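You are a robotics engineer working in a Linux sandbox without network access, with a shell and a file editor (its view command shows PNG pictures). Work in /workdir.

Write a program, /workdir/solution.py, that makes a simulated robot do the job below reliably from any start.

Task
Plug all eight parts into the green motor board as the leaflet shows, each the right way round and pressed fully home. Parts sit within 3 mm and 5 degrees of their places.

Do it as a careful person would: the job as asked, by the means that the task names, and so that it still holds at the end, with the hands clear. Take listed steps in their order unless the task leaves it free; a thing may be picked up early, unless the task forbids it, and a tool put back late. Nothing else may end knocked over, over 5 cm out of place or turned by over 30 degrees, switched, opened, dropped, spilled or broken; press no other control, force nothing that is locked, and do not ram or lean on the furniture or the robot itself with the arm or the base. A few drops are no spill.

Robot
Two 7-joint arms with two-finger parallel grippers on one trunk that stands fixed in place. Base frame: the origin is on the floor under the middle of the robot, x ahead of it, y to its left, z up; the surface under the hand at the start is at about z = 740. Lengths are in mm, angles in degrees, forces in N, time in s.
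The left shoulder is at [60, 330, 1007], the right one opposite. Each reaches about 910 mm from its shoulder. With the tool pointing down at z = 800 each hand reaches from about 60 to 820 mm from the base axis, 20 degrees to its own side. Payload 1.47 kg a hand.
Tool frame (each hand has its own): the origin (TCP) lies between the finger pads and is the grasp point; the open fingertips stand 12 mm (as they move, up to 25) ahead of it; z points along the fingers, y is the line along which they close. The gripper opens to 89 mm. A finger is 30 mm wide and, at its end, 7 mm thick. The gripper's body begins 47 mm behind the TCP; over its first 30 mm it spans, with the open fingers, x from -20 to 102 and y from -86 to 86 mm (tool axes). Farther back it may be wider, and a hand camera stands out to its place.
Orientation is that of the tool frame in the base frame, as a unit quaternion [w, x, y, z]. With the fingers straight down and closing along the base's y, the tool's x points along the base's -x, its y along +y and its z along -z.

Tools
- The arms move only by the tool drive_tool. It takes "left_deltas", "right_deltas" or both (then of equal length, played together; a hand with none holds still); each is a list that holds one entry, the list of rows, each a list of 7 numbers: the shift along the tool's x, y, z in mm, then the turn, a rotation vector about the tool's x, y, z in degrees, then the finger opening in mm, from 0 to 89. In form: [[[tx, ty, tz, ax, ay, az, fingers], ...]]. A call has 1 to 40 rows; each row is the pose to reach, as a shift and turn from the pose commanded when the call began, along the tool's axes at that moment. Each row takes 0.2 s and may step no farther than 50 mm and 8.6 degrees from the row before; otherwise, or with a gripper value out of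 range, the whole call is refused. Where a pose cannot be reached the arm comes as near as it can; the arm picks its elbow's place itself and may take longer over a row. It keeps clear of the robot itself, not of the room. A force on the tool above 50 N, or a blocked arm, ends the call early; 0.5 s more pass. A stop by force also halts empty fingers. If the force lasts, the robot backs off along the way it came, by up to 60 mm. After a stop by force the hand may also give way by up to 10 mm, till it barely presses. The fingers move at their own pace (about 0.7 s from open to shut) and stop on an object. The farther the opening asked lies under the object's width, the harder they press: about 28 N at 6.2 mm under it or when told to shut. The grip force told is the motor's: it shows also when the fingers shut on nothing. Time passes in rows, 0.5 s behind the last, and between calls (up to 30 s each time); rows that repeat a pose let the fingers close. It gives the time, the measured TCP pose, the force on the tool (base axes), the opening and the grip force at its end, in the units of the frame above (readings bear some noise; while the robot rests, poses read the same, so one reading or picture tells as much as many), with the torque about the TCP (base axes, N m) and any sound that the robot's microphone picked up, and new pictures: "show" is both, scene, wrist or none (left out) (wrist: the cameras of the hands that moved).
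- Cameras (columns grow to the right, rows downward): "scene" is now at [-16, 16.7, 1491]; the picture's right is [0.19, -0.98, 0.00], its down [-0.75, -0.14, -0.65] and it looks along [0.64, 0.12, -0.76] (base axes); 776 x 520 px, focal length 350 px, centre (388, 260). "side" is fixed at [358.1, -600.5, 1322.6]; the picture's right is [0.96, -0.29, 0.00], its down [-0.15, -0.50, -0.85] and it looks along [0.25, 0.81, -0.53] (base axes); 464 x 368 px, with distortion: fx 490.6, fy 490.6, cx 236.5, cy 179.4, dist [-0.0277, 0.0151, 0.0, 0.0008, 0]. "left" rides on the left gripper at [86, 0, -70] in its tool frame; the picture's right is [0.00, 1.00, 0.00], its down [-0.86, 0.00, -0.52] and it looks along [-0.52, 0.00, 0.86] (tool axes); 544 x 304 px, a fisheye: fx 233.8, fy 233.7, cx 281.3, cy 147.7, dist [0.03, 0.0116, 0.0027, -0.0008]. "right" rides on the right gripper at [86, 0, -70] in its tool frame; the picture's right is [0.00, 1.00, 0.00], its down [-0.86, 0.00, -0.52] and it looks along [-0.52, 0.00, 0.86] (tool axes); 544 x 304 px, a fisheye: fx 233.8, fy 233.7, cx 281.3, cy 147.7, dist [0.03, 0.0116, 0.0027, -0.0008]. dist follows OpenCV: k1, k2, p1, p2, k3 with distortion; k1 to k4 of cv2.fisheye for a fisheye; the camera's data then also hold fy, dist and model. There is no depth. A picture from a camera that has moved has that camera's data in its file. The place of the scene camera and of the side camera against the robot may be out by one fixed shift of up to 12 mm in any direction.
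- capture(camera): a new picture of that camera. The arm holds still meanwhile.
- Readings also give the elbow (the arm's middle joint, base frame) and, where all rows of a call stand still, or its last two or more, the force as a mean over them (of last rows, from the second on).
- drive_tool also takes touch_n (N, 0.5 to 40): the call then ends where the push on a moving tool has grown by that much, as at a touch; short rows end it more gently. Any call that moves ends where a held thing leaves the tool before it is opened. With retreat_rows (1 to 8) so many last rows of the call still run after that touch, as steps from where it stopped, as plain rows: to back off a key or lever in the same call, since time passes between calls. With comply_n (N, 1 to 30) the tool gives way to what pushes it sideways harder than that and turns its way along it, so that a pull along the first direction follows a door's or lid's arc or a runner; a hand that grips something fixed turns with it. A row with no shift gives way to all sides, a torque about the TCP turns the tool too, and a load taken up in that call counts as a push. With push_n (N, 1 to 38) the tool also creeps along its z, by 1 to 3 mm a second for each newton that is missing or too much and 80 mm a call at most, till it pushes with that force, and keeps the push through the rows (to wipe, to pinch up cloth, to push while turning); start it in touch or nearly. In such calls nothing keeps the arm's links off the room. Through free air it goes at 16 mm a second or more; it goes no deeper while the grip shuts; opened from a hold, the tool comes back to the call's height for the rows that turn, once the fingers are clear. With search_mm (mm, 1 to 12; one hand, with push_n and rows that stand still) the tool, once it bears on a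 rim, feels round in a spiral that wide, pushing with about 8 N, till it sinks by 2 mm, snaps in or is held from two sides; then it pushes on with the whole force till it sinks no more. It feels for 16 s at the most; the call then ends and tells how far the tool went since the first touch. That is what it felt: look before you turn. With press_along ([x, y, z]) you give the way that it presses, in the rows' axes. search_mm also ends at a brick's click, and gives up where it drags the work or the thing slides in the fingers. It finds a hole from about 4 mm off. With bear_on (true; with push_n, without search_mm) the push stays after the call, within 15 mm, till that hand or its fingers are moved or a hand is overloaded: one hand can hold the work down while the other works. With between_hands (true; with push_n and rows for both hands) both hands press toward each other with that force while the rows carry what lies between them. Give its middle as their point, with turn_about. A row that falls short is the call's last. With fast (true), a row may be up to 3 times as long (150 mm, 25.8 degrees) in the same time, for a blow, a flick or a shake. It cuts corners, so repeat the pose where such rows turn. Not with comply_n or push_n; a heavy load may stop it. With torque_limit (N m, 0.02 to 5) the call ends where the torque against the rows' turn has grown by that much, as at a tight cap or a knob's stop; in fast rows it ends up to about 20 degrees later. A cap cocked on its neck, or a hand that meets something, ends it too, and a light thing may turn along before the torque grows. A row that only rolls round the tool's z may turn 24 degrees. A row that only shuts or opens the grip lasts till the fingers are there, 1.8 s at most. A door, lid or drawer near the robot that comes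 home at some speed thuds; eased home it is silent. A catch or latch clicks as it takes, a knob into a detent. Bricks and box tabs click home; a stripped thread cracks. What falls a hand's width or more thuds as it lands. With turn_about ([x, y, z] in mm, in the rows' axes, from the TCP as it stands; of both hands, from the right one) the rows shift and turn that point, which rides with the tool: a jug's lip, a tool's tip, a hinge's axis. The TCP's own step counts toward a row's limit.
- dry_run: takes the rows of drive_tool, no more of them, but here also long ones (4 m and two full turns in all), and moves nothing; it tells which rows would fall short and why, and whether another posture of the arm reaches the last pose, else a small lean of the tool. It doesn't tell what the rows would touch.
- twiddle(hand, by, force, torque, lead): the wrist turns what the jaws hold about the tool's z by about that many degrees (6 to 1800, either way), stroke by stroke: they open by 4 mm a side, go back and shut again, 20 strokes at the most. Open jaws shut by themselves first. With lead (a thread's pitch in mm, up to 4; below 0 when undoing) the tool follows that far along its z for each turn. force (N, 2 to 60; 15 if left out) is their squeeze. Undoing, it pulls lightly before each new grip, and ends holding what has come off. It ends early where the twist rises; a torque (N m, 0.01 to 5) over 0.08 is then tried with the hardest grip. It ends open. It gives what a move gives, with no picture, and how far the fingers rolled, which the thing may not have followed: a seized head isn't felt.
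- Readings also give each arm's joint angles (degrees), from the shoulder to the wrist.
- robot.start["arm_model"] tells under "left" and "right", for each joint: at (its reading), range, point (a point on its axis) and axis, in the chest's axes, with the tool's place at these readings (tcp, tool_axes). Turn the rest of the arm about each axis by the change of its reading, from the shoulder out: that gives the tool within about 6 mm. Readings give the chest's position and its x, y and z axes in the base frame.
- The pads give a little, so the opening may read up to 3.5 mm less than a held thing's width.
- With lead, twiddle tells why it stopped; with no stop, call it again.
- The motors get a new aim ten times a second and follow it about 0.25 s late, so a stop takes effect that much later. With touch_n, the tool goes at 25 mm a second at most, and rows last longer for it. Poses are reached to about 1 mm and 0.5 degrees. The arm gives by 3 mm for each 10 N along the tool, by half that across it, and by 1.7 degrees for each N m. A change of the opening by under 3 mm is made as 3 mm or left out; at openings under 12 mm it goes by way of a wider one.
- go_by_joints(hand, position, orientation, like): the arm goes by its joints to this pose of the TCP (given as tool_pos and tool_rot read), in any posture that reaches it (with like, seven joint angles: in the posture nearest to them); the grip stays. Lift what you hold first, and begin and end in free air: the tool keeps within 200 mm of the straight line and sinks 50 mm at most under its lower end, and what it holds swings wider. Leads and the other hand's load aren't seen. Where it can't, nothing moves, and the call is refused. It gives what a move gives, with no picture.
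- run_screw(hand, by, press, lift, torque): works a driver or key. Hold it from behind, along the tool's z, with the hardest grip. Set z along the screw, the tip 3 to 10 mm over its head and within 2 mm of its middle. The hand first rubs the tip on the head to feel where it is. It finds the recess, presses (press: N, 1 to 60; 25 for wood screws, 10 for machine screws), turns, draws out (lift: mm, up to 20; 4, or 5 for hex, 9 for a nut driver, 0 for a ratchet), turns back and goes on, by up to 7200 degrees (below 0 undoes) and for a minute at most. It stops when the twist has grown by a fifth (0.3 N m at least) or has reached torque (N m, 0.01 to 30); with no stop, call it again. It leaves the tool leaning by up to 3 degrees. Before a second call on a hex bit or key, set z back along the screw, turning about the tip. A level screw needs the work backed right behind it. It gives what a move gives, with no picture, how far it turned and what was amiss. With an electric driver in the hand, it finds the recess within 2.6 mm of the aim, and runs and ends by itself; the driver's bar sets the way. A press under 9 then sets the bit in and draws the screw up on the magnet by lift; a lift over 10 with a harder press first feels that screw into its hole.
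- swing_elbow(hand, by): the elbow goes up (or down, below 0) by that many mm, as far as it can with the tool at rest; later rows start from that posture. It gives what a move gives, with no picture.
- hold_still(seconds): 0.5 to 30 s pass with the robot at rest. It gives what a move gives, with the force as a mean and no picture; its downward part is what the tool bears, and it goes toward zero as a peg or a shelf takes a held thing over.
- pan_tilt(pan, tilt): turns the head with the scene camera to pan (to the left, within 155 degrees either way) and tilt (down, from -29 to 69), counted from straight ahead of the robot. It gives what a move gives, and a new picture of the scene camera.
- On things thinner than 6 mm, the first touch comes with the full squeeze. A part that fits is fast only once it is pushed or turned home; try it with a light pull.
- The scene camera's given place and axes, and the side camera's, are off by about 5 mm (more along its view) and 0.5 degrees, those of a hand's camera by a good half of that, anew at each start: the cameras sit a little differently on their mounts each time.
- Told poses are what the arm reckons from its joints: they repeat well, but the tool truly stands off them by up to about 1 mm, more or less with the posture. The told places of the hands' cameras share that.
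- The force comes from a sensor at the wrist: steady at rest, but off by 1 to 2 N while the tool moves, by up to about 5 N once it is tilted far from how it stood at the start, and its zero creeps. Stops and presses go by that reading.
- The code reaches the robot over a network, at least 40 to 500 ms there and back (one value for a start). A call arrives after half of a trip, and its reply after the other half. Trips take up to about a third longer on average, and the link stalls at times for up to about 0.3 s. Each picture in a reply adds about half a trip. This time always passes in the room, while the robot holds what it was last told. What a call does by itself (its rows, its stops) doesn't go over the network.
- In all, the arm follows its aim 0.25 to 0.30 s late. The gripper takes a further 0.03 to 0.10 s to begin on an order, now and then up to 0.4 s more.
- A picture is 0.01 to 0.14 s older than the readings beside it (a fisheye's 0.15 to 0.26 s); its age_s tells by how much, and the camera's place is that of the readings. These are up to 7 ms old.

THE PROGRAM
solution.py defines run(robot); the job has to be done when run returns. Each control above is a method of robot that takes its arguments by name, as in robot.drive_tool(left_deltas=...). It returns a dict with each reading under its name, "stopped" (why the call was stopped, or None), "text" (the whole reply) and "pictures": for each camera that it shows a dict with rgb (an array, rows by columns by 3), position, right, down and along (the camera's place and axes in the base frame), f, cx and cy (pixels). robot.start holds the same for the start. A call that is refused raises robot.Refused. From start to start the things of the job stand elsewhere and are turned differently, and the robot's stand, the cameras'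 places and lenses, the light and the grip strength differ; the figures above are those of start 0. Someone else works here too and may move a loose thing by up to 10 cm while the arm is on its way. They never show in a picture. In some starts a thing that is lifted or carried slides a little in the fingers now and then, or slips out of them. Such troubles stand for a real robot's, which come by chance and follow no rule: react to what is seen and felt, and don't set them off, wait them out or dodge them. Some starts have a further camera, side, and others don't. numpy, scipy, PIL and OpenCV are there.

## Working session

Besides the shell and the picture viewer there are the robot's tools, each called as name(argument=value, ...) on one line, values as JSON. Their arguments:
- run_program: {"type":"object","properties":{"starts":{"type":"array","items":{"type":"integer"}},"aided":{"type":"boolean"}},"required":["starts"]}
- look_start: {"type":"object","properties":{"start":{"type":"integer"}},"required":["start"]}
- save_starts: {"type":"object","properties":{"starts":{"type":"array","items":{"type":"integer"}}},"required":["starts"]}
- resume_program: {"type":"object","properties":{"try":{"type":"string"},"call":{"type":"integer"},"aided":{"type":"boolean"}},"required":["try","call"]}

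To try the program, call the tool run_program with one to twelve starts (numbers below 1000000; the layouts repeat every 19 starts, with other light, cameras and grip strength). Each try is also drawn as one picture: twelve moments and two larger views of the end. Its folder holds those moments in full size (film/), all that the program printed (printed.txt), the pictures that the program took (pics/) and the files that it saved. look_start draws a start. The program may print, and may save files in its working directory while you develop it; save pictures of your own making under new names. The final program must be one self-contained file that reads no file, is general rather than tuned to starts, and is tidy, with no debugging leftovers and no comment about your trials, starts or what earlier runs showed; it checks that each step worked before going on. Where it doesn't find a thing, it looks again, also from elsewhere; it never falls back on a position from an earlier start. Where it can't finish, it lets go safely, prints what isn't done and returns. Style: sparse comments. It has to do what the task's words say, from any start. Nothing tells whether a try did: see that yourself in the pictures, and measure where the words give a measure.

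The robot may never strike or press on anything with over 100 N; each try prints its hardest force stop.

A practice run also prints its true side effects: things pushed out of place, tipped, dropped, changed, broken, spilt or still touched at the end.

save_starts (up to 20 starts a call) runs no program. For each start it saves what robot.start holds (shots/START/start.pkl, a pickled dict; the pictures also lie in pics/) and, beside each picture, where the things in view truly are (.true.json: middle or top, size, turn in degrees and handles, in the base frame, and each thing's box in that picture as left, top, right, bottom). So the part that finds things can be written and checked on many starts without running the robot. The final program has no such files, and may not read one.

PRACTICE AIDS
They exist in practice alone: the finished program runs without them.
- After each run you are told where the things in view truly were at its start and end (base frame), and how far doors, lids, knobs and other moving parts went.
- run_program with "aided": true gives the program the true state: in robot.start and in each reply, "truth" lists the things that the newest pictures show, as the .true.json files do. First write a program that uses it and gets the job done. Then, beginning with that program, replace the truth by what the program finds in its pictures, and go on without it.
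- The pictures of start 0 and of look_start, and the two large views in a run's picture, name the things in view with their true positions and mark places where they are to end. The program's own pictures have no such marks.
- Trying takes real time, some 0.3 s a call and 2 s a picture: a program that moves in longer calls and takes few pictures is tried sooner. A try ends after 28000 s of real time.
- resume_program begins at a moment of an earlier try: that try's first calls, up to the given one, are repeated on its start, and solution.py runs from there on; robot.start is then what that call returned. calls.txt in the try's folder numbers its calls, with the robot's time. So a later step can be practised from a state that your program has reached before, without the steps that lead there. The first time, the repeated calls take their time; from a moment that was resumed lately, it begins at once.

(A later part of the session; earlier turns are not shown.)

```bash
cd /workdir; ls; wc -l src/*.py; ls runs | tail -20; cat dev/mk.sh; cat dev/ctx.py
```

```text
__pycache__
dev
pics
runs
shots
solution.py
src
start0
v
  101 src/00_head.py
  102 src/10_solid.py
  130 src/15_models.py
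  170 src/20_view.py
   42 src/30_track.py
   25 src/32_calibrate.py
  153 src/35_search.py
  190 src/40_scene.py
   65 src/45_reach.py
  162 src/50_arm.py
  101 src/55_grips.py
  494 src/60_job.py
 1735 total
012_start8
013_start0
014_start0
015_start0
016_start14
016_start17
016_start8
017_start14
018_start17
019_start0
020_start1
020_start2
020_start3
020_start4
021_start10
021_start11
021_start5
021_start6
021_start7
021_start9
#!/bin/bash
# debug build: sources + hooks
cd /workdir; cat src/*.py dev/debug.py "$@" > solution.py; python3 -m py_compile solution.py
import sys,re
run,pat=sys.argv[1:3]; b,a=map(int,(sys.argv[3:]+['6','1'])[:2]) if len(sys.argv)>3 else (6,1)
L=[x.rstrip()[:140] for x in open(f'/workdir/runs/{run}/notes.txt') if '  bear ' not in x and 'SOUND heard: snap' not in x]
keep=sorted({j for i,x in enumerate(L) if re.search(pat,x) for j in range(max(0,i-b),min(len(L),i+a+1))})
for k,j in enumerate(keep): print(('--\n' if k and keep[k-1]!=j-1 else '')+L[j])
```

```bash
cd /workdir; cat src/60_job.py
```

```text
# ---------------------------------------------------------------- the job

LOOKOUTS = [np.array([x, y, TABLE + 15]) for x, y in (
    (540, 190), (560, -70), (440, 60), (620, 60), (600, 330), (420, 330), (420, -180), (680, -130), (240, 0))]
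Plan = collections.namedtuple('Plan', 'merit arm grip tool then')


class Job:
    def __init__(self, robot):
        self.robot, self.scene = robot, Scene()
        self.board = self.scene.board
        self.arms = [Arm(robot, side, self.scene) for side in ('left', 'right')]
        self.failed = collections.Counter()
        self.examined = None

    def other(self, arm):
        return self.arms[arm is self.arms[0]]

    def nearest(self, point):
        return min(self.arms, key=lambda arm: arm.distance(point))

    def use(self, arm):
        self.other(arm).park()
        return arm

    # ------------------------------------------------------------ looking

    def calibrate(self, arm):
        for x, y in ((390, 200), (350, 120), (370, 60)):
            spot = aim((x, arm.sign * y, TABLE + 65), 0)
            arm.jump(raised(spot, 90))
            views = []
            for opening in (89, 35):
                arm.move(spot, grip=opening, rest=4)
                views.append(arm.look())
            arm.move(raised(spot, 90), grip=89)
            if calibrate(arm.camera, views) > .85:
                return arm.jump(arm.home)
        raise Trouble(f'the {arm.side} camera could not be calibrated')

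    def overviews(self, near=None):
        for point in LOOKOUTS if near is None else sorted(LOOKOUTS, key=lambda p: norm(p - near)):
            arm = self.use(self.nearest(point))
            yield from filter(None, [arm.watch(point, 80 * arm.sign, 20, 300)])

    def survey(self):
        views = []
        for view in self.overviews():
            views.append(view)
            if len(views) > 1 and all([g.pose is not None or g.find(*views[-2:]) for g in self.scene.grounds]):
                return self.scene.find_leaflet(views)
        raise Trouble('the board or the tray was not found')

    def track(self, ground, arm, views, others):
        """Keeps up with the board or the tray; tells whether these views still fit it."""
        if ground.follow(views, others) is not False:
            return True
        print(f'Looking for the {ground.NAME} again.')
        above = filter(None, (arm.watch(ground.pose[:3, 3], azimuth, 20, 300) for azimuth in (80, -80, 0)))
        if not ground.find(*views, others=others) and not any(map(ground.find, above)):
            if arm.held or not any(map(ground.find, self.overviews(ground.pose[:3, 3]))):
                raise Trouble(f'the {ground.NAME} was not found')
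        return False

    def close_views(self, arm, point):
        for _ in range(3):
            views = self.use(arm).views(point)
            if not views or all(self.track(g, arm, views, [t.solid for t in self.scene.loose])
                                for g in self.scene.grounds if norm(g.pose[:3, 3] - point) < 170):
                break
        return views

    def examine(self, arm, point, kind):
        views = self.close_views(arm, point)
        if len(views) < 2:
            return None
        self.scene.update(views, point, kind)
        thing = self.scene.closest(kind, point, 70)
        if thing and norm((thing.middle - point)[:2]) < 25:
            self.examined = arm, thing
        note('examine', arm.side, kind.name, thing and (thing.middle, angle(thing.pose[:3, 2], Z), thing.trust))
        return thing

    def hints(self, kind):
        """Places to look for a part, the likeliest first."""
        scene, tried = self.scene, []
        last, scene.hint = scene.hint, None
        if last is not None:
            yield np.r_[last[:2], scene.level(last) + 10]
        for view in self.overviews(scene.tray.pose[:3, 3] if last is None else last):
            for ground in scene.grounds:
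                if norm((ground.pose - view.tool)[:2, 3]) < 150:
                    ground.find(view)
            scene.forget(kind, np.zeros(3), np.inf)
            evidence = scene.evidence([view])
            things = [recognise(kind, evidence, seed, scene.level, ()) for seed in evidence[0].blobs(kind)
                      if scene.clear(seed[None], 10)]
            for thing in sorted((t for t in things if t and t.trust > .08), key=lambda t: -t.trust)[:3]:
                if all(norm(thing.middle - point) > 25 for point in tried):
                    tried.append(thing.middle)
                    yield thing.middle

    def locate(self, socket):
        """The known loose parts for a socket; if there are none, it looks for them."""
        kind, inserter = socket.kind, self.nearest(apply(self.board.pose, socket.pose[:3, 3]))
        if self.scene.hint is None and self.scene.parts(kind):
            return self.scene.parts(kind)
        for point in self.hints(kind):
            arm = min(self.arms, key=lambda a: max(abs(a.distance(point) - 510), 180) - (a is inserter))
            thing = self.examine(arm, point, kind)
            if thing:
                return [thing] if self.board.covers(thing.middle) else self.scene.parts(kind)
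        raise Trouble(f'no {kind.name} was found')

    def see_hold(self, arm, view, fresh=False):
        """Where the picture shows the held part, in the tool's frame; None if it is not as it was gripped.

        One picture doesn't tell depth: a fresh hold is corrected across the ray, a later one along the fingers.
        """
        def fitted(degrees, spread):
            return fit_part(held.kind, [view], view.tool @ held.pose, spread, margin=-.3, spans=(7, 5, 3, 2, 1.5),
                            axes=(view.tool @ turn(Y, degrees))[:3, :3])

        held = arm.held
        slant = -angle(held.middle - arm.camera.mount[:3, 3], Z)
        fit = fitted(slant, (1, .4, .02, .02, .02, .02)) if fresh else fitted(90, (3, .4, .02, .02, .02, .02))
        free = fitted(slant, (4, .4, .02, 3, 8, .1))
        note('hold', fit.moved[:2], fit.support, fit.count, 'free', free.moved, free.support, arm.opening)
        if fit.support < max(.3, .62 * free.support) or norm(fit.moved[:3]) > (2.5 if fresh else 6.5):
            return None
        if fresh or abs(fit.moved[0]) > 1.5:
            held.pose = inv(view.tool) @ fit.pose
        return inv(view.tool) @ fit.pose

    def check_hold(self, arm, view, fresh=False):
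        held = self.see_hold(arm, view, fresh)
        if held is None:
            raise Trouble(f'the {arm.held.kind.name} has shifted in the fingers')
        return held

    # ------------------------------------------------------------ planning

    def seats(self, arm, socket, but=None, among=True):
        """Each grip's merit for putting the part into the socket, and the tool's pose when it is home."""
        G, home = grips(socket.kind), self.board.pose @ socket.pose
        merit, tools = G.options(arm, raised(home, 2), self.scene.relief(home[:3, 3], but),
                                 among & np.isfinite(G.seating))
        inward = (self.board.pose - home)[:3, 3] / 75
        return merit + G.seating + .1 * (tools[:, :3, 0] @ inward - norm(inward)), shift(z=-2) @ tools

    def choose(self, things, socket, arms):
        thing, plan = max(((t, p) for t in things for p in self.plans(t, socket, arms)),
                          key=lambda c: c[1].merit + .15 * (self.examined == (c[1].arm, c[0])))
        if plan.merit == -np.inf:
            self.scene.forget(thing.kind, thing.middle)
            raise Trouble(f'there is no grip for the {thing.kind.name}')
        return thing, plan

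    def plans(self, thing, socket, arms):
        """Take it and put it in; pass it to the other hand; or set it down at a handier place."""
        G, relief, plans = grips(thing.kind), self.scene.around(thing), []
        seats = {arm: self.seats(arm, socket, thing)[0] for arm in self.arms}
        upright = thing.pose[2, 2] > .7 and thing.kind is not FUSE
        prospect = max((s + G.merit).max() for s in seats.values()) if upright else .7
        for arm in arms:
            merit, tools = G.options(arm, thing.pose, relief)
            merit += G.merit
            for rows in G.families:
                merit[rows] -= .25 * self.failed[arm, thing.kind, rows[0]]
            i = np.argmax(merit + seats[arm])
            plans.append(Plan(merit[i] + seats[arm][i], arm, i, tools[i],
                              functools.partial(self.insert, arm, socket, i)))
            i = np.argmax(merit)
            plans.append(Plan(min(merit[i], prospect) - .9, arm, i, tools[i],
                              functools.partial(self.set_down, arm, socket)))
            if thing.pose[2, 2] < .7:
                plans += self.plan_pass(arm, socket, merit, tools, seats[self.other(arm)])
        note('plans', [(round(p.merit, 2), p.arm.side, p.then.func.__name__) for p in plans])
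        return plans

    def plan_pass(self, giver, socket, merit, tools, seats):
        G = grips(socket.kind)
        takes = np.where(G.upper, G.merit + np.maximum(seats, -np.inf if socket.kind is FUSE else -1.5), -np.inf)
        pairs = itertools.product(G.leaders(np.where(G.lower, merit, -np.inf), 6), G.leaders(takes, 8))
        for give, take in sorted(pairs, key=lambda p: -merit[p[0]] - takes[p[1]]):
            if not G.clash(give, take):
                T = meeting(giver, self.other(giver), G.poses[give], G.poses[take])
                if T is not None:
                    then = functools.partial(self.pass_over, giver, socket, T, take, np.isfinite(seats[take]))
                    return [Plan(min(merit[give], takes[take]), giver, give, tools[give], then)]
        return []

    # ------------------------------------------------------------ handling

    def grasp(self, arm, kind, i, tool, deeper=0.):
        """From a little way off, closes on the part with grip i at that tool pose, or deeper as far as it goes."""
        G = grips(kind)
        arm.move(tool @ shift(z=-22), grip=G.width[i] + SLACK, pace=10)
        short = arm.feel(tool, pace=2.5)
        if short and short > 2.5:
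            arm.move(arm.tool @ shift(z=-25), pace=10)
            raise Trouble(f'the fingers met something at the {kind.name}')
        if short is None and (deeper or gap(arm.tool, tool)[0] > .6):
            arm.feel(raised(tool, -deeper), pace=.6)
        arm.follow([arm.tool], grip=0, rest=3)
        off = unstep(inv(arm.tool) @ tool)
        note('grasp', G.width[i], arm.opening, short, off)
        if not -2.5 < arm.opening - G.width[i] < 2:
            arm.open(max(arm.opening, G.width[i]) + SLACK)
            arm.move(arm.tool @ shift(z=-25), pace=10)
            raise Trouble(f'the {kind.name} was not gripped as meant')
        self.scene.snapped = False
        arm.held, arm.width = Thing(kind, step(off * (1, 0, 1, 0, 1, 0)) @ inv(G.poses[i])), arm.opening

    def pick(self, thing, plan):
        arm, kind = plan.arm, thing.kind
        arm.travel(plan.tool @ shift(z=-40), grips(kind).width[plan.grip] + SLACK + 24)
        view = arm.look()
        self.scene.loose.remove(thing)
        self.scene.hint = thing.middle
        fit = fit_part(kind, [view], thing.pose, (1.5, 1.5, .2, .2, .2, 2), self.scene.solids())
        share = likeness(kind, self.scene.evidence([view]), fit.pose)[1]
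        note('pick', fit.moved, fit.support, share)
        if share * (.5 + fit.support) < min(.2, thing.trust / 2) or norm(fit.moved[:3]) > 3:
            raise Trouble(f'the {kind.name} has been moved')
        flat = np.ptp(apply(thing.pose, kind.cloud)[:, 2]) < 9
        self.grasp(arm, kind, plan.grip, fit.pose @ inv(thing.pose) @ plan.tool, 3.5 * flat)
        self.check_hold(arm, arm.look(), True)

    def set_down(self, arm, socket):
        """Puts the held part on the bare table, turned to suit the hand that is to take it next."""
        held, scene = arm.held, self.scene
        kind, ways = held.kind, []
        for rest, spin in itertools.product(kind.rests, kind.spins):
            tilt = angle((rest @ spin @ inv(held.pose))[:3, 2], -Z)
            ways.append((tilt - 30 * (rest[2, 2] > .99), rest @ spin))
        rest = min(ways, key=lambda w: w[0])[1]
        G, taker = grips(kind), self.nearest(apply(self.board.pose, socket.pose[:3, 3]))
        next_grip = G.poses[np.argmax(self.seats(taker, socket)[0] + G.merit)] if rest[2, 2] > .99 else None
        for spot in sorted(scene.free_spots(), key=lambda p: norm(p - arm.tool[:3, 3])):
            ways = []
            for yaw in range(0, 360, 15):
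                T = pose(spot) @ turn(Z, yaw) @ rest
                tool = T @ inv(held.pose)
                twists = [abs(wrap(heading(tool[:, 0]) - arm.outward(spot)))]
                if next_grip is not None:
                    twists.append(abs(wrap(heading((T @ next_grip)[:, 0]) - taker.outward(spot))))
                ways.append((max(*twists, 100) + .1 * gap(tool, arm.tool)[1], T, tool))
            for _, T, tool in sorted(ways, key=lambda w: w[0]):
                if arm.reaches(raised(tool, 15)):
                    self.use(arm).travel(raised(tool, 40))
                    arm.move(raised(tool, 14), pace=12)
                    arm.feel(raised(tool, -12))
                    arm.open(arm.width + SLACK + 8)
                    scene.hint = apply(T, kind.middle)
                    return arm.move(arm.tool @ shift(z=-35), pace=8)
        raise Trouble('there is no free place on the table')

    def pass_over(self, giver, socket, T, take, inserts):
        """Hands the part, held by its foot, to the other hand, which takes it by its head."""
        taker, kind = self.other(giver), socket.kind
        G, offer = grips(kind), T @ inv(giver.held.pose)
        giver.move(giver.lifted(giver.tool), pace=12)
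        giver.travel(aim((400, 210 * giver.sign, TABLE + 90), heading(giver.tool[:, 0])))
        taker.travel(T @ G.poses[take] @ shift(z=-170), 60)
        giver.travel(offer @ shift(z=-70))
        giver.move(offer, pace=15)
        held = self.check_hold(giver, giver.look())
        views = []
        for offset in TAKER_VIEWS:
            taker.move(giver.tool @ held @ G.poses[take] @ offset)
            views.append(taker.look())
        cover = fingers(giver.opening)
        fit = Fit(lambda v, T, span: edge_marks(kind.shape, v, T, span, [(cover, T @ inv(held))]), views,
                  giver.tool @ held, pose(apply(giver.tool @ held, kind.middle), giver.tool[:3, :3]),
                  (3, 3, 3, 1, 2, 1), (8, 6, 4, 3, 2, 1.5))
        note('pass', fit.moved, fit.support, fit.count)
        if fit.support < .4:
            raise Trouble(f'the {kind.name} was not seen in the other hand')
        self.grasp(taker, kind, take, fit.pose @ G.poses[take])
        giver.open(giver.width + SLACK + 8)
        giver.move(giver.tool @ shift(z=-70), pace=12)
        taker.move(taker.tool @ shift(z=-40), pace=12)
        giver.move(giver.tool @ shift(z=-50))
        giver.park()
        self.check_hold(taker, taker.look(), True)
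        return self.insert(taker, socket, take) if inserts else self.set_down(taker, socket)

    def sight(self, arm):
        """Looks at the held part and the board; gives the part's pose in the tool's frame, None if the board moved."""
        view = arm.look()
        held = self.check_hold(arm, view)
        others = [(arm.held.kind.prisms, view.tool @ held)]
        return held if self.track(self.board, arm, [view], others) else None

    def approach(self, arm, socket, i):
        """Brings the part over its socket; gives its home in the board's frame."""
        G = grips(socket.kind)
        for _ in range(3):
            merit, tools = self.seats(arm, socket, among=np.arange(len(G.merit)) == i)
            if merit[i] == -np.inf:
                break
            before = self.board.pose
            self.use(arm).travel(raised(tools[i], 35))
            if self.sight(arm) is not None and close(before, self.board.pose, 12, 4):
                return inv(before) @ tools[i] @ inv(G.poses[i])
        raise Trouble('the socket cannot be reached with this grip')

    def insert(self, arm, socket, i):
        kind, home = socket.kind, self.approach(arm, socket, i)
        held, asides = arm.held.pose, [(0, 0), (.9, 0), (-.9, 0), (0, .9), (0, -.9)]

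        def goal(high):
            return self.board.pose @ shift(*asides[0], kind.travel + high) @ home @ inv(held)

        def foot():
            return (inv(self.board.pose @ shift(z=kind.travel) @ home) @ arm.tool @ held)[:3, 3]

        arm.move(goal(10), pace=10)
        for _ in range(7):
            held = self.sight(arm)
            if held is None:
                break
            arm.move(goal(4), pace=4)
            if norm(foot()[:2] - asides[0]) > .8:
                arm.move(goal(4))
            arm.feel(goal(-3 - kind.lead), pace=.8)
            touch = foot()[2]
            note('touch', foot())
            if -1.2 - kind.lead < touch < 2.8:
                if not self.scene.snapped:
                    arm.bear(42 if grips(kind).backed[i] else kind.thrust, goal(-kind.travel - 2)[2, 3])
                print('seat', kind.name, self.scene.snapped, round(arm.force[2]))
                arm.unload()
                if self.scene.snapped:
                    return self.release(arm, socket)
                held = self.see_hold(arm, arm.look())
                note('foot', held is not None and foot())
                if held is not None and foot()[2] < np.clip(touch, -1, .8) - 1.5 or not self.lift(arm):
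                    return self.release(arm, socket)
                asides.pop(0)
                if held is None or not asides:
                    break
            else:
                ray = apply(held, kind.middle) - arm.camera.mount[:3, 3]
                arm.held.pose = pose(ray / ray[2] * (touch - .9 + kind.lead * (touch < 0))) @ held
            arm.move(raised(arm.tool, max(1, 7 - foot()[2])), pace=4)
        raise Trouble(f'the {kind.name} does not go into its socket')

    def lift(self, arm):
        """Lifts the held part a little; if it sticks fast, puts the hand back and tells so."""
        start = arm.tool
        arm.follow([raised(start, 9)], pace=1.5, rest=1)
        note('lift', arm.force - arm.tare)
        if (arm.force - arm.tare)[2] > -3:
            return True
        arm.bear(5)
        return False

    def release(self, arm, socket):
        arm.unload()
        arm.open(arm.width + SLACK + 2)
        self.scene.hint = arm.tool[:3, 3].copy()
        arm.move(arm.tool @ shift(z=-25), pace=8)
        if not self.scene.snapped:
            self.press(arm, socket)

    def press(self, arm, socket):
        """Presses a part that stands in its socket with the fingertips; tells whether it was felt to be home."""
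        kind, home = socket.kind, self.board.pose @ socket.pose
        crown = apply(home, kind.crown)
        relief = Relief([(self.board.fittings + socket.part, self.board.pose)], crown)
        ways = []
        for lean, azimuth, x in itertools.product((0, 6, 12, 18), range(0, 360, 15), (0, -8, 8)):
            if kind.straddle and (x or azimuth % 180):
                continue
            T = turn(turn(Z, arm.outward(crown))[:3, 1], -lean) @ aim((0, 0, 0), heading(home[:, 0]) + azimuth)
            corner = np.sign(T[2, :2].round(2)) * (15, 3)
            T = pose(crown) @ T @ shift(corner[0] or x, corner[1], -tip_reach(kind.straddle))
            room = relief.room(raised(T, 3 + 2 * bool(kind.straddle))[None], kind.straddle)[0]
            cost = .05 * lean + 20 * abs(T[2, 0]) + .02 * abs(x) + .3 * abs(np.sin(np.radians(azimuth)))
            ways.append((cost + .002 * gap(T, arm.tool)[1] - room, T))
        tool = next((T for cost, T in sorted(ways, key=lambda w: w[0])
                     if cost < np.inf and arm.reaches(T) and arm.reaches(raised(T, 30))), None)
        if tool is None:
            raise Trouble(f'the {kind.name} cannot be pressed')
        self.use(arm).travel(raised(tool, kind.travel + 8), kind.straddle)
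        arm.move(raised(tool, kind.travel + 8), pace=10, rest=2)
        short = arm.feel(raised(tool, -4), pace=1.5)
        if short is not None and short < kind.travel + 7 and not self.scene.snapped:
            arm.bear(46, tool[2, 3] - 5)
        high = arm.tool[2, 3] - tool[2, 3]
        print('press', kind.name, self.scene.snapped, short and round(short - 4, 1), round(high, 1), round(arm.force[2]))
        arm.unload()
        arm.follow([arm.tool], grip=kind.straddle and kind.straddle + 5, rest=2)
        arm.move(raised(arm.tool, 25), pace=10)
        return abs(high) < 1

    # ------------------------------------------------------------ the steps

    def fetch(self, socket):
        thing, plan = self.choose(self.locate(socket), socket, self.arms)
        if self.examined != (plan.arm, thing):
            point = thing.middle
            thing = self.examine(plan.arm, point, socket.kind)
            if thing is None:
                self.scene.forget(socket.kind, point)
                raise Trouble(f'the {socket.kind.name} is no longer where it was')
            thing, plan = self.choose([thing], socket, [plan.arm])
        family = next(rows[0] for rows in grips(thing.kind).families if plan.grip in rows)
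        self.failed[plan.arm, thing.kind, family] += 1
        self.pick(thing, plan)
        if self.lift(plan.arm):
            plan.then()
        else:
            self.release(plan.arm, socket)
        self.failed[plan.arm, thing.kind, family] -= 1

    def is_home(self, socket, arm):
        """Looks at a socket, and presses again a part that stands in it but has not snapped home."""
        felt = False
        for presses in (2, 1, 0):
            views = self.close_views(arm, apply(self.board.pose @ socket.pose, socket.kind.middle))
            off = self.scene.misfit(socket, views) if views else None
            if off is None or norm(off[:2]) > 2.5 or norm(off[3:]) > 14:
                return False
            if self.scene.snapped and abs(off[2]) < 2.5 or felt and abs(off[2]) < 1.3 and norm(off[3:]) < 4:
                return True
            if presses:
                self.scene.snapped = False
                felt = self.press(arm, socket)
        return False

    def recover(self, socket):
        """Draws the hands apart and sets down what they still hold."""
        for arm in sorted(self.arms, key=lambda a: a.held is not None):
            if gap(arm.tool, arm.home)[0] < 10:
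                continue
            try:
                arm.unload()
                if arm.held and not self.other(arm).held:
                    arm.tare = arm.force
                    (self.set_down if self.lift(arm) else self.release)(arm, socket)
                else:
                    arm.open(min(89, max(arm.opening, arm.width) + SLACK))
                    arm.follow([arm.tool @ shift(z=-50)], pace=12)
                    if self.other(arm).held:
                        arm.follow([arm.tool @ shift(z=-70)])
            except (Trouble, self.robot.Refused) as trouble:
                print(f'While letting go: {trouble}.')

    def plug(self, socket):
        for _ in range(14):
            try:
                home = apply(self.board.pose, socket.pose[:3, 3])
                if self.scene.hint is not None and norm((self.scene.hint - home)[:2]) < 25:
                    if self.is_home(socket, min(self.arms, key=lambda a: norm(a.tool[:3, 3] - home))):
                        self.board.fill(self.board.filled + [socket])
                        self.scene.hint = None
                        return True
                self.fetch(socket)
            except (Trouble, self.robot.Refused) as trouble:
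                print(f'Trying again: {trouble}.')
                self.recover(socket)
        return False

    def work(self):
        for arm in self.arms:
            self.calibrate(arm)
        self.survey()
        for number, socket in enumerate(SOCKETS, 1):
            if not self.plug(socket):
                raise Trouble(f'the {socket.kind.name} could not be plugged in')
            print(f'{number}: the {socket.kind.name} is home.')

    def finish(self):
        for arm in self.arms:
            try:
                arm.park()
            except (Trouble, self.robot.Refused) as trouble:
                print(f'While drawing back: {trouble}.')
        left = [s.kind.name for s in SOCKETS if s not in self.board.filled]
        print('Not plugged in: ' + ', '.join(left) + '.' if left else 'All eight parts are home.')


def run(robot):
    job = Job(robot)
    try:
        job.work()
    except (Trouble, robot.Refused) as trouble:
        print(f'Stopped: {trouble}.')
    job.finish()
```

```bash
cd /workdir; cat src/00_head.py src/10_solid.py src/15_models.py
```

```text
"""Plugs the eight parts into the motor board in the leaflet's order.

Lengths are in mm and angles in degrees; poses are 4 x 4 matrices.
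"""
import collections
import functools
import itertools
import operator

import cv2
import numpy as np
from scipy.spatial import ConvexHull
from scipy.spatial.transform import Rotation

X, Y, Z = np.eye(3)
inv = np.linalg.inv
first = operator.itemgetter(0)


def note(*args):
    pass


class Trouble(Exception):
    """A step didn't work."""


# ---------------------------------------------------------------- geometry

def pose(p=(0, 0, 0), R=None):
    T = np.eye(4)
    T[:3, 3] = p
    if R is not None:
        T[:3, :3] = R
    return T


def shift(x=0., y=0., z=0.):
    return pose((x, y, z))


def turn(axis, degrees):
    return pose(R=cv2.Rodrigues(np.radians(degrees) * np.asarray(axis, float))[0])


def step(d):
    """The pose for a shift d[:3] and a rotation vector d[3:]."""
    return pose(d[:3], cv2.Rodrigues(np.radians(d[3:6]))[0])


def unstep(T):
    return np.r_[T[:3, 3], Rotation.from_matrix(T[:3, :3]).as_rotvec(degrees=True)]


def apply(T, points):
    return np.asarray(points, float) @ T[:3, :3].T + T[:3, 3]


def norm(v):
    return np.linalg.norm(v, axis=-1)


def unit(v):
    return v / (norm(v)[..., None] + 1e-12)


def wrap(a):
    return (a + 180) % 360 - 180


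def heading(v):
    return np.degrees(np.arctan2(v[1], v[0]))


def angle(a, b):
    return np.degrees(np.arccos(np.clip(unit(a) @ unit(b), -1, 1)))


def gap(A, B):
    """Distance and angle between two poses."""
    d = unstep(inv(A) @ B)
    return norm(d[:3]), norm(d[3:])


def close(A, B, distance, degrees=np.inf):
    far, turned = gap(A, B)
    return far < distance and turned < degrees


def blend(A, B, t):
    return A @ step(t * unstep(inv(A) @ B))


def raised(T, dz):
    return shift(z=dz) @ T


def aim(p, azimuth, lean=0.):
    """A tool pose with its camera side toward azimuth, and raised by lean."""
    return pose(p) @ turn(Z, azimuth) @ turn(Y, -lean) @ turn(X, 180)


# ---------------------------------------------------------------- solids

class Prism:
    """An upright convex block. Thin ones are drawn, but hide nothing."""

    def __init__(self, outline, z0, z1, colour, thin=False):
        self.outline, self.z0, self.z1 = np.array(outline, float), z0, z1
        self.colour, self.thin = colour, thin
        along = unit(np.roll(self.outline, -1, 0) - self.outline)
        sides = np.c_[along[:, 1], -along[:, 0], np.zeros(len(along))]
        self.normals = np.r_[sides, [Z, -Z]]
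        self.offsets = np.r_[(sides[:, :2] * self.outline).sum(1), z1, -z0]
        self.corners = np.array([[x, y, z] for z in (z0, z1) for x, y in self.outline])
        self.lo, self.hi = self.corners.min(0), self.corners.max(0)

    def moved(self, x, y, z):
        return Prism(self.outline + (x, y), self.z0 + z, self.z1 + z, self.colour, self.thin)

    def outside(self, points):
        """How far points lie outside (below 0: inside)."""
        return (points @ self.normals.T - self.offsets).max(-1)

    def hides(self, points, eye, margin):
        ray = eye - points
        rate = ray @ self.normals.T
        room = self.offsets + margin - points @ self.normals.T
        t = room / np.where(np.abs(rate) < 1e-9, 1e-9, rate)
        enter = np.where(rate < -1e-9, t, 0).max(1)
        leave = np.where(rate >= -1e-9, t, 1).min(1)
        return np.maximum(enter, 0) < np.minimum(leave, 1)

    def edges(self):
        """Ends, the two faces' normals, and each face's width across the edge."""
        n, high = len(self.outline), self.z1 - self.z0
        for i in range(n):
            a, b, side = self.outline[i], self.outline[(i + 1) % n], self.normals[i]
            across = np.ptp(self.outline @ side[:2])
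            yield np.r_[a, self.z1], np.r_[b, self.z1], side, Z, high, across
            yield np.r_[a, self.z0], np.r_[b, self.z0], side, -Z, high, across
            yield (np.r_[a, self.z0], np.r_[a, self.z1], side, self.normals[(i - 1) % n],
                   norm(b - a), norm(a - self.outline[i - 1]))


def cloud(prisms, pitch):
    """Points over the prisms' faces and edges."""
    points = []
    for p in prisms:
        axes = [np.linspace(a, b, int(np.ceil((b - a) / pitch)) + 1) for a, b in zip(p.lo, p.hi)]
        grid = np.stack(np.meshgrid(*axes), -1).reshape(-1, 3)
        depth = -p.outside(grid)
        points += [p.corners, grid[(depth > -1e-6) & (depth < pitch * .7)]]
    return np.concatenate(points)


def box(x, y, w, d, z0, z1, colour='black', thin=False):
    return Prism([(x + i * w / 2, y + j * d / 2) for i, j in ((-1, -1), (1, -1), (1, 1), (-1, 1))],
                 z0, z1, colour, thin)


def drum(x, y, r, z0, z1, colour='black', thin=False):
    a = np.arange(20) * np.pi / 10
    return Prism(np.c_[x + r * np.cos(a), y + r * np.sin(a)], z0, z1, colour, thin)


def hidden(prisms, points, eye, margin):
    out = np.zeros(len(points), bool)
    for p in prisms:
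        if not p.thin:
            out |= p.hides(points, eye, margin)
    return out


class Shape:
    """Prisms, sampled along their edges."""

    def __init__(self, prisms, pitch=1.):
        self.prisms = prisms
        rows = []
        for p in prisms:
            for a, b, n1, n2, w1, w2 in p.edges():
                length = norm(b - a)
                inset = .8 if len(p.outline) == 4 or a[2] != b[2] else .3
                if length > 2 * inset + .3:
                    n = max(1, round((length - 2 * inset) / pitch))
                    for t in inset + (np.arange(n) + .5) / n * (length - 2 * inset):
                        rows.append(np.r_[a + unit(b - a) * t, unit(b - a), n1, n2, w1, w2])
        rows = np.array(rows)
        self.at, self.along, self.n1, self.n2 = (rows[:, i:i + 3] for i in (0, 3, 6, 9))
        self.w1, self.w2 = rows[:, 12], rows[:, 13]

    def outline(self, eye):
        """Edge samples seen from eye, and how wide (in radians) the narrower face beside them looks."""
        ray = eye - self.at
        c1, c2 = (unit(ray) * self.n1).sum(1), (unit(ray) * self.n2).sum(1)
        rim = c1 * c2 < 0
        crease = (c1 > 0) & (c2 > 0) & ((self.n1 * self.n2).sum(1) < .5)
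        width = np.where(rim, np.inf, np.minimum(c1 * self.w1, c2 * self.w2) / norm(ray))
        i = np.flatnonzero(rim | crease)
        i = i[~hidden(self.prisms, self.at[i], eye, -.05)]
        return i, width[i]



# ---------------------------------------------------------------- the things

TABLE = 740.
HEADER, PIN = 8.4, 6.


def resting_poses(prisms, centre, order):
    """The ways a part can lie on the level z = 0, with its centre over the origin."""
    planes = ConvexHull(np.concatenate([p.corners for p in prisms])).equations
    found, poses = [], []
    for *n, offset in sorted(planes.tolist(), key=lambda e: e[2]):
        n = np.array(n)
        high = -offset - n @ centre
        twin = (np.r_[norm(n[:2]), 0, n[2]], n, n * (-1, -1, 1))[order]
        topples = (planes @ np.r_[centre + high * n, 1]).max() > 1e-6
        if not topples and all(min(angle(n, m), angle(twin, m)) > 15 for m in found):
            found += [n, twin]
            poses.append(shift(z=high) @ turn(unit(np.cross(n, -Z) + 1e-9 * X), angle(n, -Z)) @ pose(-centre))
    return poses


class Kind:
    """A part; its frame lies at the middle of its foot, turned as on the board.

    handles: (prism, closing axis, merit); order: its symmetry about z (0 if round); seat: the foot's height
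    over the board when home; travel: how far it goes in; split: the height at which two hands share it;
    lead: how far it goes in freely; thrust: what a grip passes on without slipping; crown: where to press,
    with the fingers open by straddle.
    """

    def __init__(self, name, prisms, handles, order=2, seat=HEADER - PIN, travel=PIN, split=13., lead=0.,
                 thrust=26., crown=None, straddle=0.):
        self.name, self.prisms, self.order, self.thrust = name, prisms, order, thrust
        self.seat, self.travel, self.split, self.lead, self.straddle = seat, travel, split, lead, straddle
        self.handles = [(prisms[h] if isinstance(h, int) else h, axis, merit) for h, axis, merit in handles]
        self.spins = [turn(Z, a) for a in range(0, 360, (20, 360, 180)[order])]
        self.colours = list(dict.fromkeys(p.colour for p in prisms))
        self.shape = Shape([p for p in prisms if not p.thin])
        self.crown = np.array(crown or (0, 0, max(p.z1 for p in prisms)), float)
        self.middle = np.average([(p.lo + p.hi) / 2 for p in prisms], 0, [(p.hi - p.lo).prod() for p in prisms])
        self.rests = resting_poses(prisms, self.middle, order)
        self.cloud = cloud(prisms, 1.5)
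        self.radius = norm(self.cloud - self.middle).max()


def pins(x, y, w, d, high=PIN):
    return [box(k * x, k * y, w, d, 0, high, 'pin', True) for k in (-1, 1)]


CPU = Kind('processor module', [
    box(0, 0, 47.8, 23.8, 8.5, 10, 'blue'), box(-18.5, 0, 12.8, 11.9, 10, 20.4, 'grey'),
    box(6, 0, 20, 15, 10, 12.4, 'grey'), *pins(0, 10.2, 39, .7, 8.5)],
    [(0, Y, 0), (0, X, -.2), (1, Y, 0), (1, X, 0)], 1, split=12.5, crown=(3, 0, 10), straddle=19.)
DRIVER = Kind('motor driver', [
    box(0, 0, 19.9, 29.9, 8.5, 10, 'purple'), box(0, -4, 12.9, 13.9, 10, 22.3, 'grey'),
    drum(0, 10, 4, 10, 17, 'yellow'), *pins(8.2, 0, .7, 18.5, 8.5)],
    [(1, X, 0), (0, X, -.5), (0, Y, -.5)], 1, split=13.5, crown=(0, -2, 22.3))
RELAY = Kind('relay', [
    box(0, 0, 21.6, 17.6, 7.6, 29.3, 'orange'), box(0, 0, 22, 18, 6, 7.6, 'pin'),
    box(0, 0, 21.6, 17.6, 5.9, 6, 'orange', True), *pins(7, 0, .7, 11)], [(0, X, 0), (0, Y, 0)], split=18.)
FUSE = Kind('fuse', [
    box(0, 0, 4.8, 18.4, 6, 19, 'red'), box(0, 0, 5.6, 18.8, 19, 20.5, 'red'),
    box(0, -4.6, .8, 5.2, 0, 6, 'grey'), box(0, 4.6, .8, 5.2, 0, 6, 'grey')],
    [(box(0, 0, 4.8, 18.4, 6, 20.5), Y, 0), (box(0, 0, 4.8, 18.4, 6, 20.5), X, -.9),
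     (box(0, 0, .8, 14, 0, 20.5), Z, -1)], split=12.8)
PLUG = Kind('terminal plug', [
    box(0, 0, 14.8, 21.8, 6.1, 20.5, 'green'), box(0, 0, 2.6, 18, 20.4, 20.5, 'grey', True), *pins(4, 0, .7, 16)],
    [(0, X, 0), (0, Y, 0)], split=12.8)
KNOB = Kind('speed knob', [drum(0, 0, 9.1, 0, 16), drum(0, 0, 6.8, 16, 16.6, 'grey')],
            [(box(0, 0, 4, 18, 0, 16), Y, 0)], 0, seat=8.4, travel=10., split=7.5, lead=10., thrust=17.)
KINDS = [CPU, DRIVER, RELAY, FUSE, PLUG, KNOB]


class Socket:
    """A part's place on the board, with the size of its printed outline and what takes the part."""

    def __init__(self, kind, x, y, outline, fittings):
        self.kind, self.outline, self.pose = kind, outline, shift(x, y, kind.seat)
        self.fittings = [p.moved(x, y, 0) for p in fittings]
        self.part = [p.moved(x, y, kind.seat) for p in kind.prisms if not p.thin]


def headers(x, y, w, d):
    return [box(k * x, k * y, w, d, 0, HEADER) for k in (-1, 1)]


# In the leaflet's order.
SOCKETS = [Socket(CPU, -46, -24, (51.6, 27.6), headers(0, 10.2, 42.4, 4.05)),
           *(Socket(DRIVER, x, 25, (23.6, 33.6), headers(8.2, 0, 4.05, 22.1)) for x in (-58, -16, 26)),
           Socket(RELAY, 42, -24, (25.6, 21.6), headers(7, 0, 4.05, 14.5)),
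           Socket(FUSE, 73, -24, (9.6, 22.6), [box(0, 0, 4.05, 17.1, 0, HEADER)]),
           Socket(PLUG, 66, 25, (18.6, 25.6), headers(4, 0, 4.05, 19.6)),
           Socket(KNOB, 6, -24, (21.6, 21.6), [box(0, 0, 12, 12, 0, 8), drum(0, 0, 3, 8, 18.4, 'grey')])]


def printed_lines():
    rows = []
    for socket, k in itertools.product(SOCKETS, (-.5, .5)):
        (x, y), (w, d) = socket.pose[:2, 3], socket.outline
        rows += [(x + k * w, y + t, 0, *Y) for t in np.arange(2 - d / 2, d / 2 - 1.9, 1.5)]
        rows += [(x + t, y + k * d, 0, *X) for t in np.arange(2 - w / 2, w / 2 - 1.9, 1.5)]
    return np.hsplit(np.array(rows), 2)


def tip_reach(opening):
    """How far the fingertips stand ahead of the TCP."""
    return np.sqrt(55 ** 2 - ((opening - 17) / 2) ** 2) - 29.3


def fingers(opening, short=.8):
    t, w = tip_reach(opening), opening / 2
    return [p for k in (-1, 1) for p in (
        box(0, k * (w + 3.5), 30, 7, t - 40, t - short), box(0, k * (w + 9.5), 17, 5, t - 40, t - 5),
        box(0, k * (w + 12), 30, 22, t - 75, t - 38))]


PALM = box(0, 0, 42, 110, -90, -47)
HAND = [box(0, 0, 46, 150, -100, -47), box(62, 0, 90, 60, -110, -47), drum(0, 0, 50, -200, -90)]
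HAND_CLOUD = cloud(HAND, 12)


def in_sight(view, points, others=(), margin=.6):
    """Which of these points (base frame) neither the gripper nor the (prisms, pose) pairs hide."""
    eye, ok = view.eye[:3, 3], view.shows(view.pixels(points))
    for prisms, T in [(fingers(view.opening) + [PALM], view.tool), *others]:
        back = inv(T)
        ok[ok] = ~hidden(prisms, apply(back, points[ok]), apply(back, eye), margin)
    return ok
```

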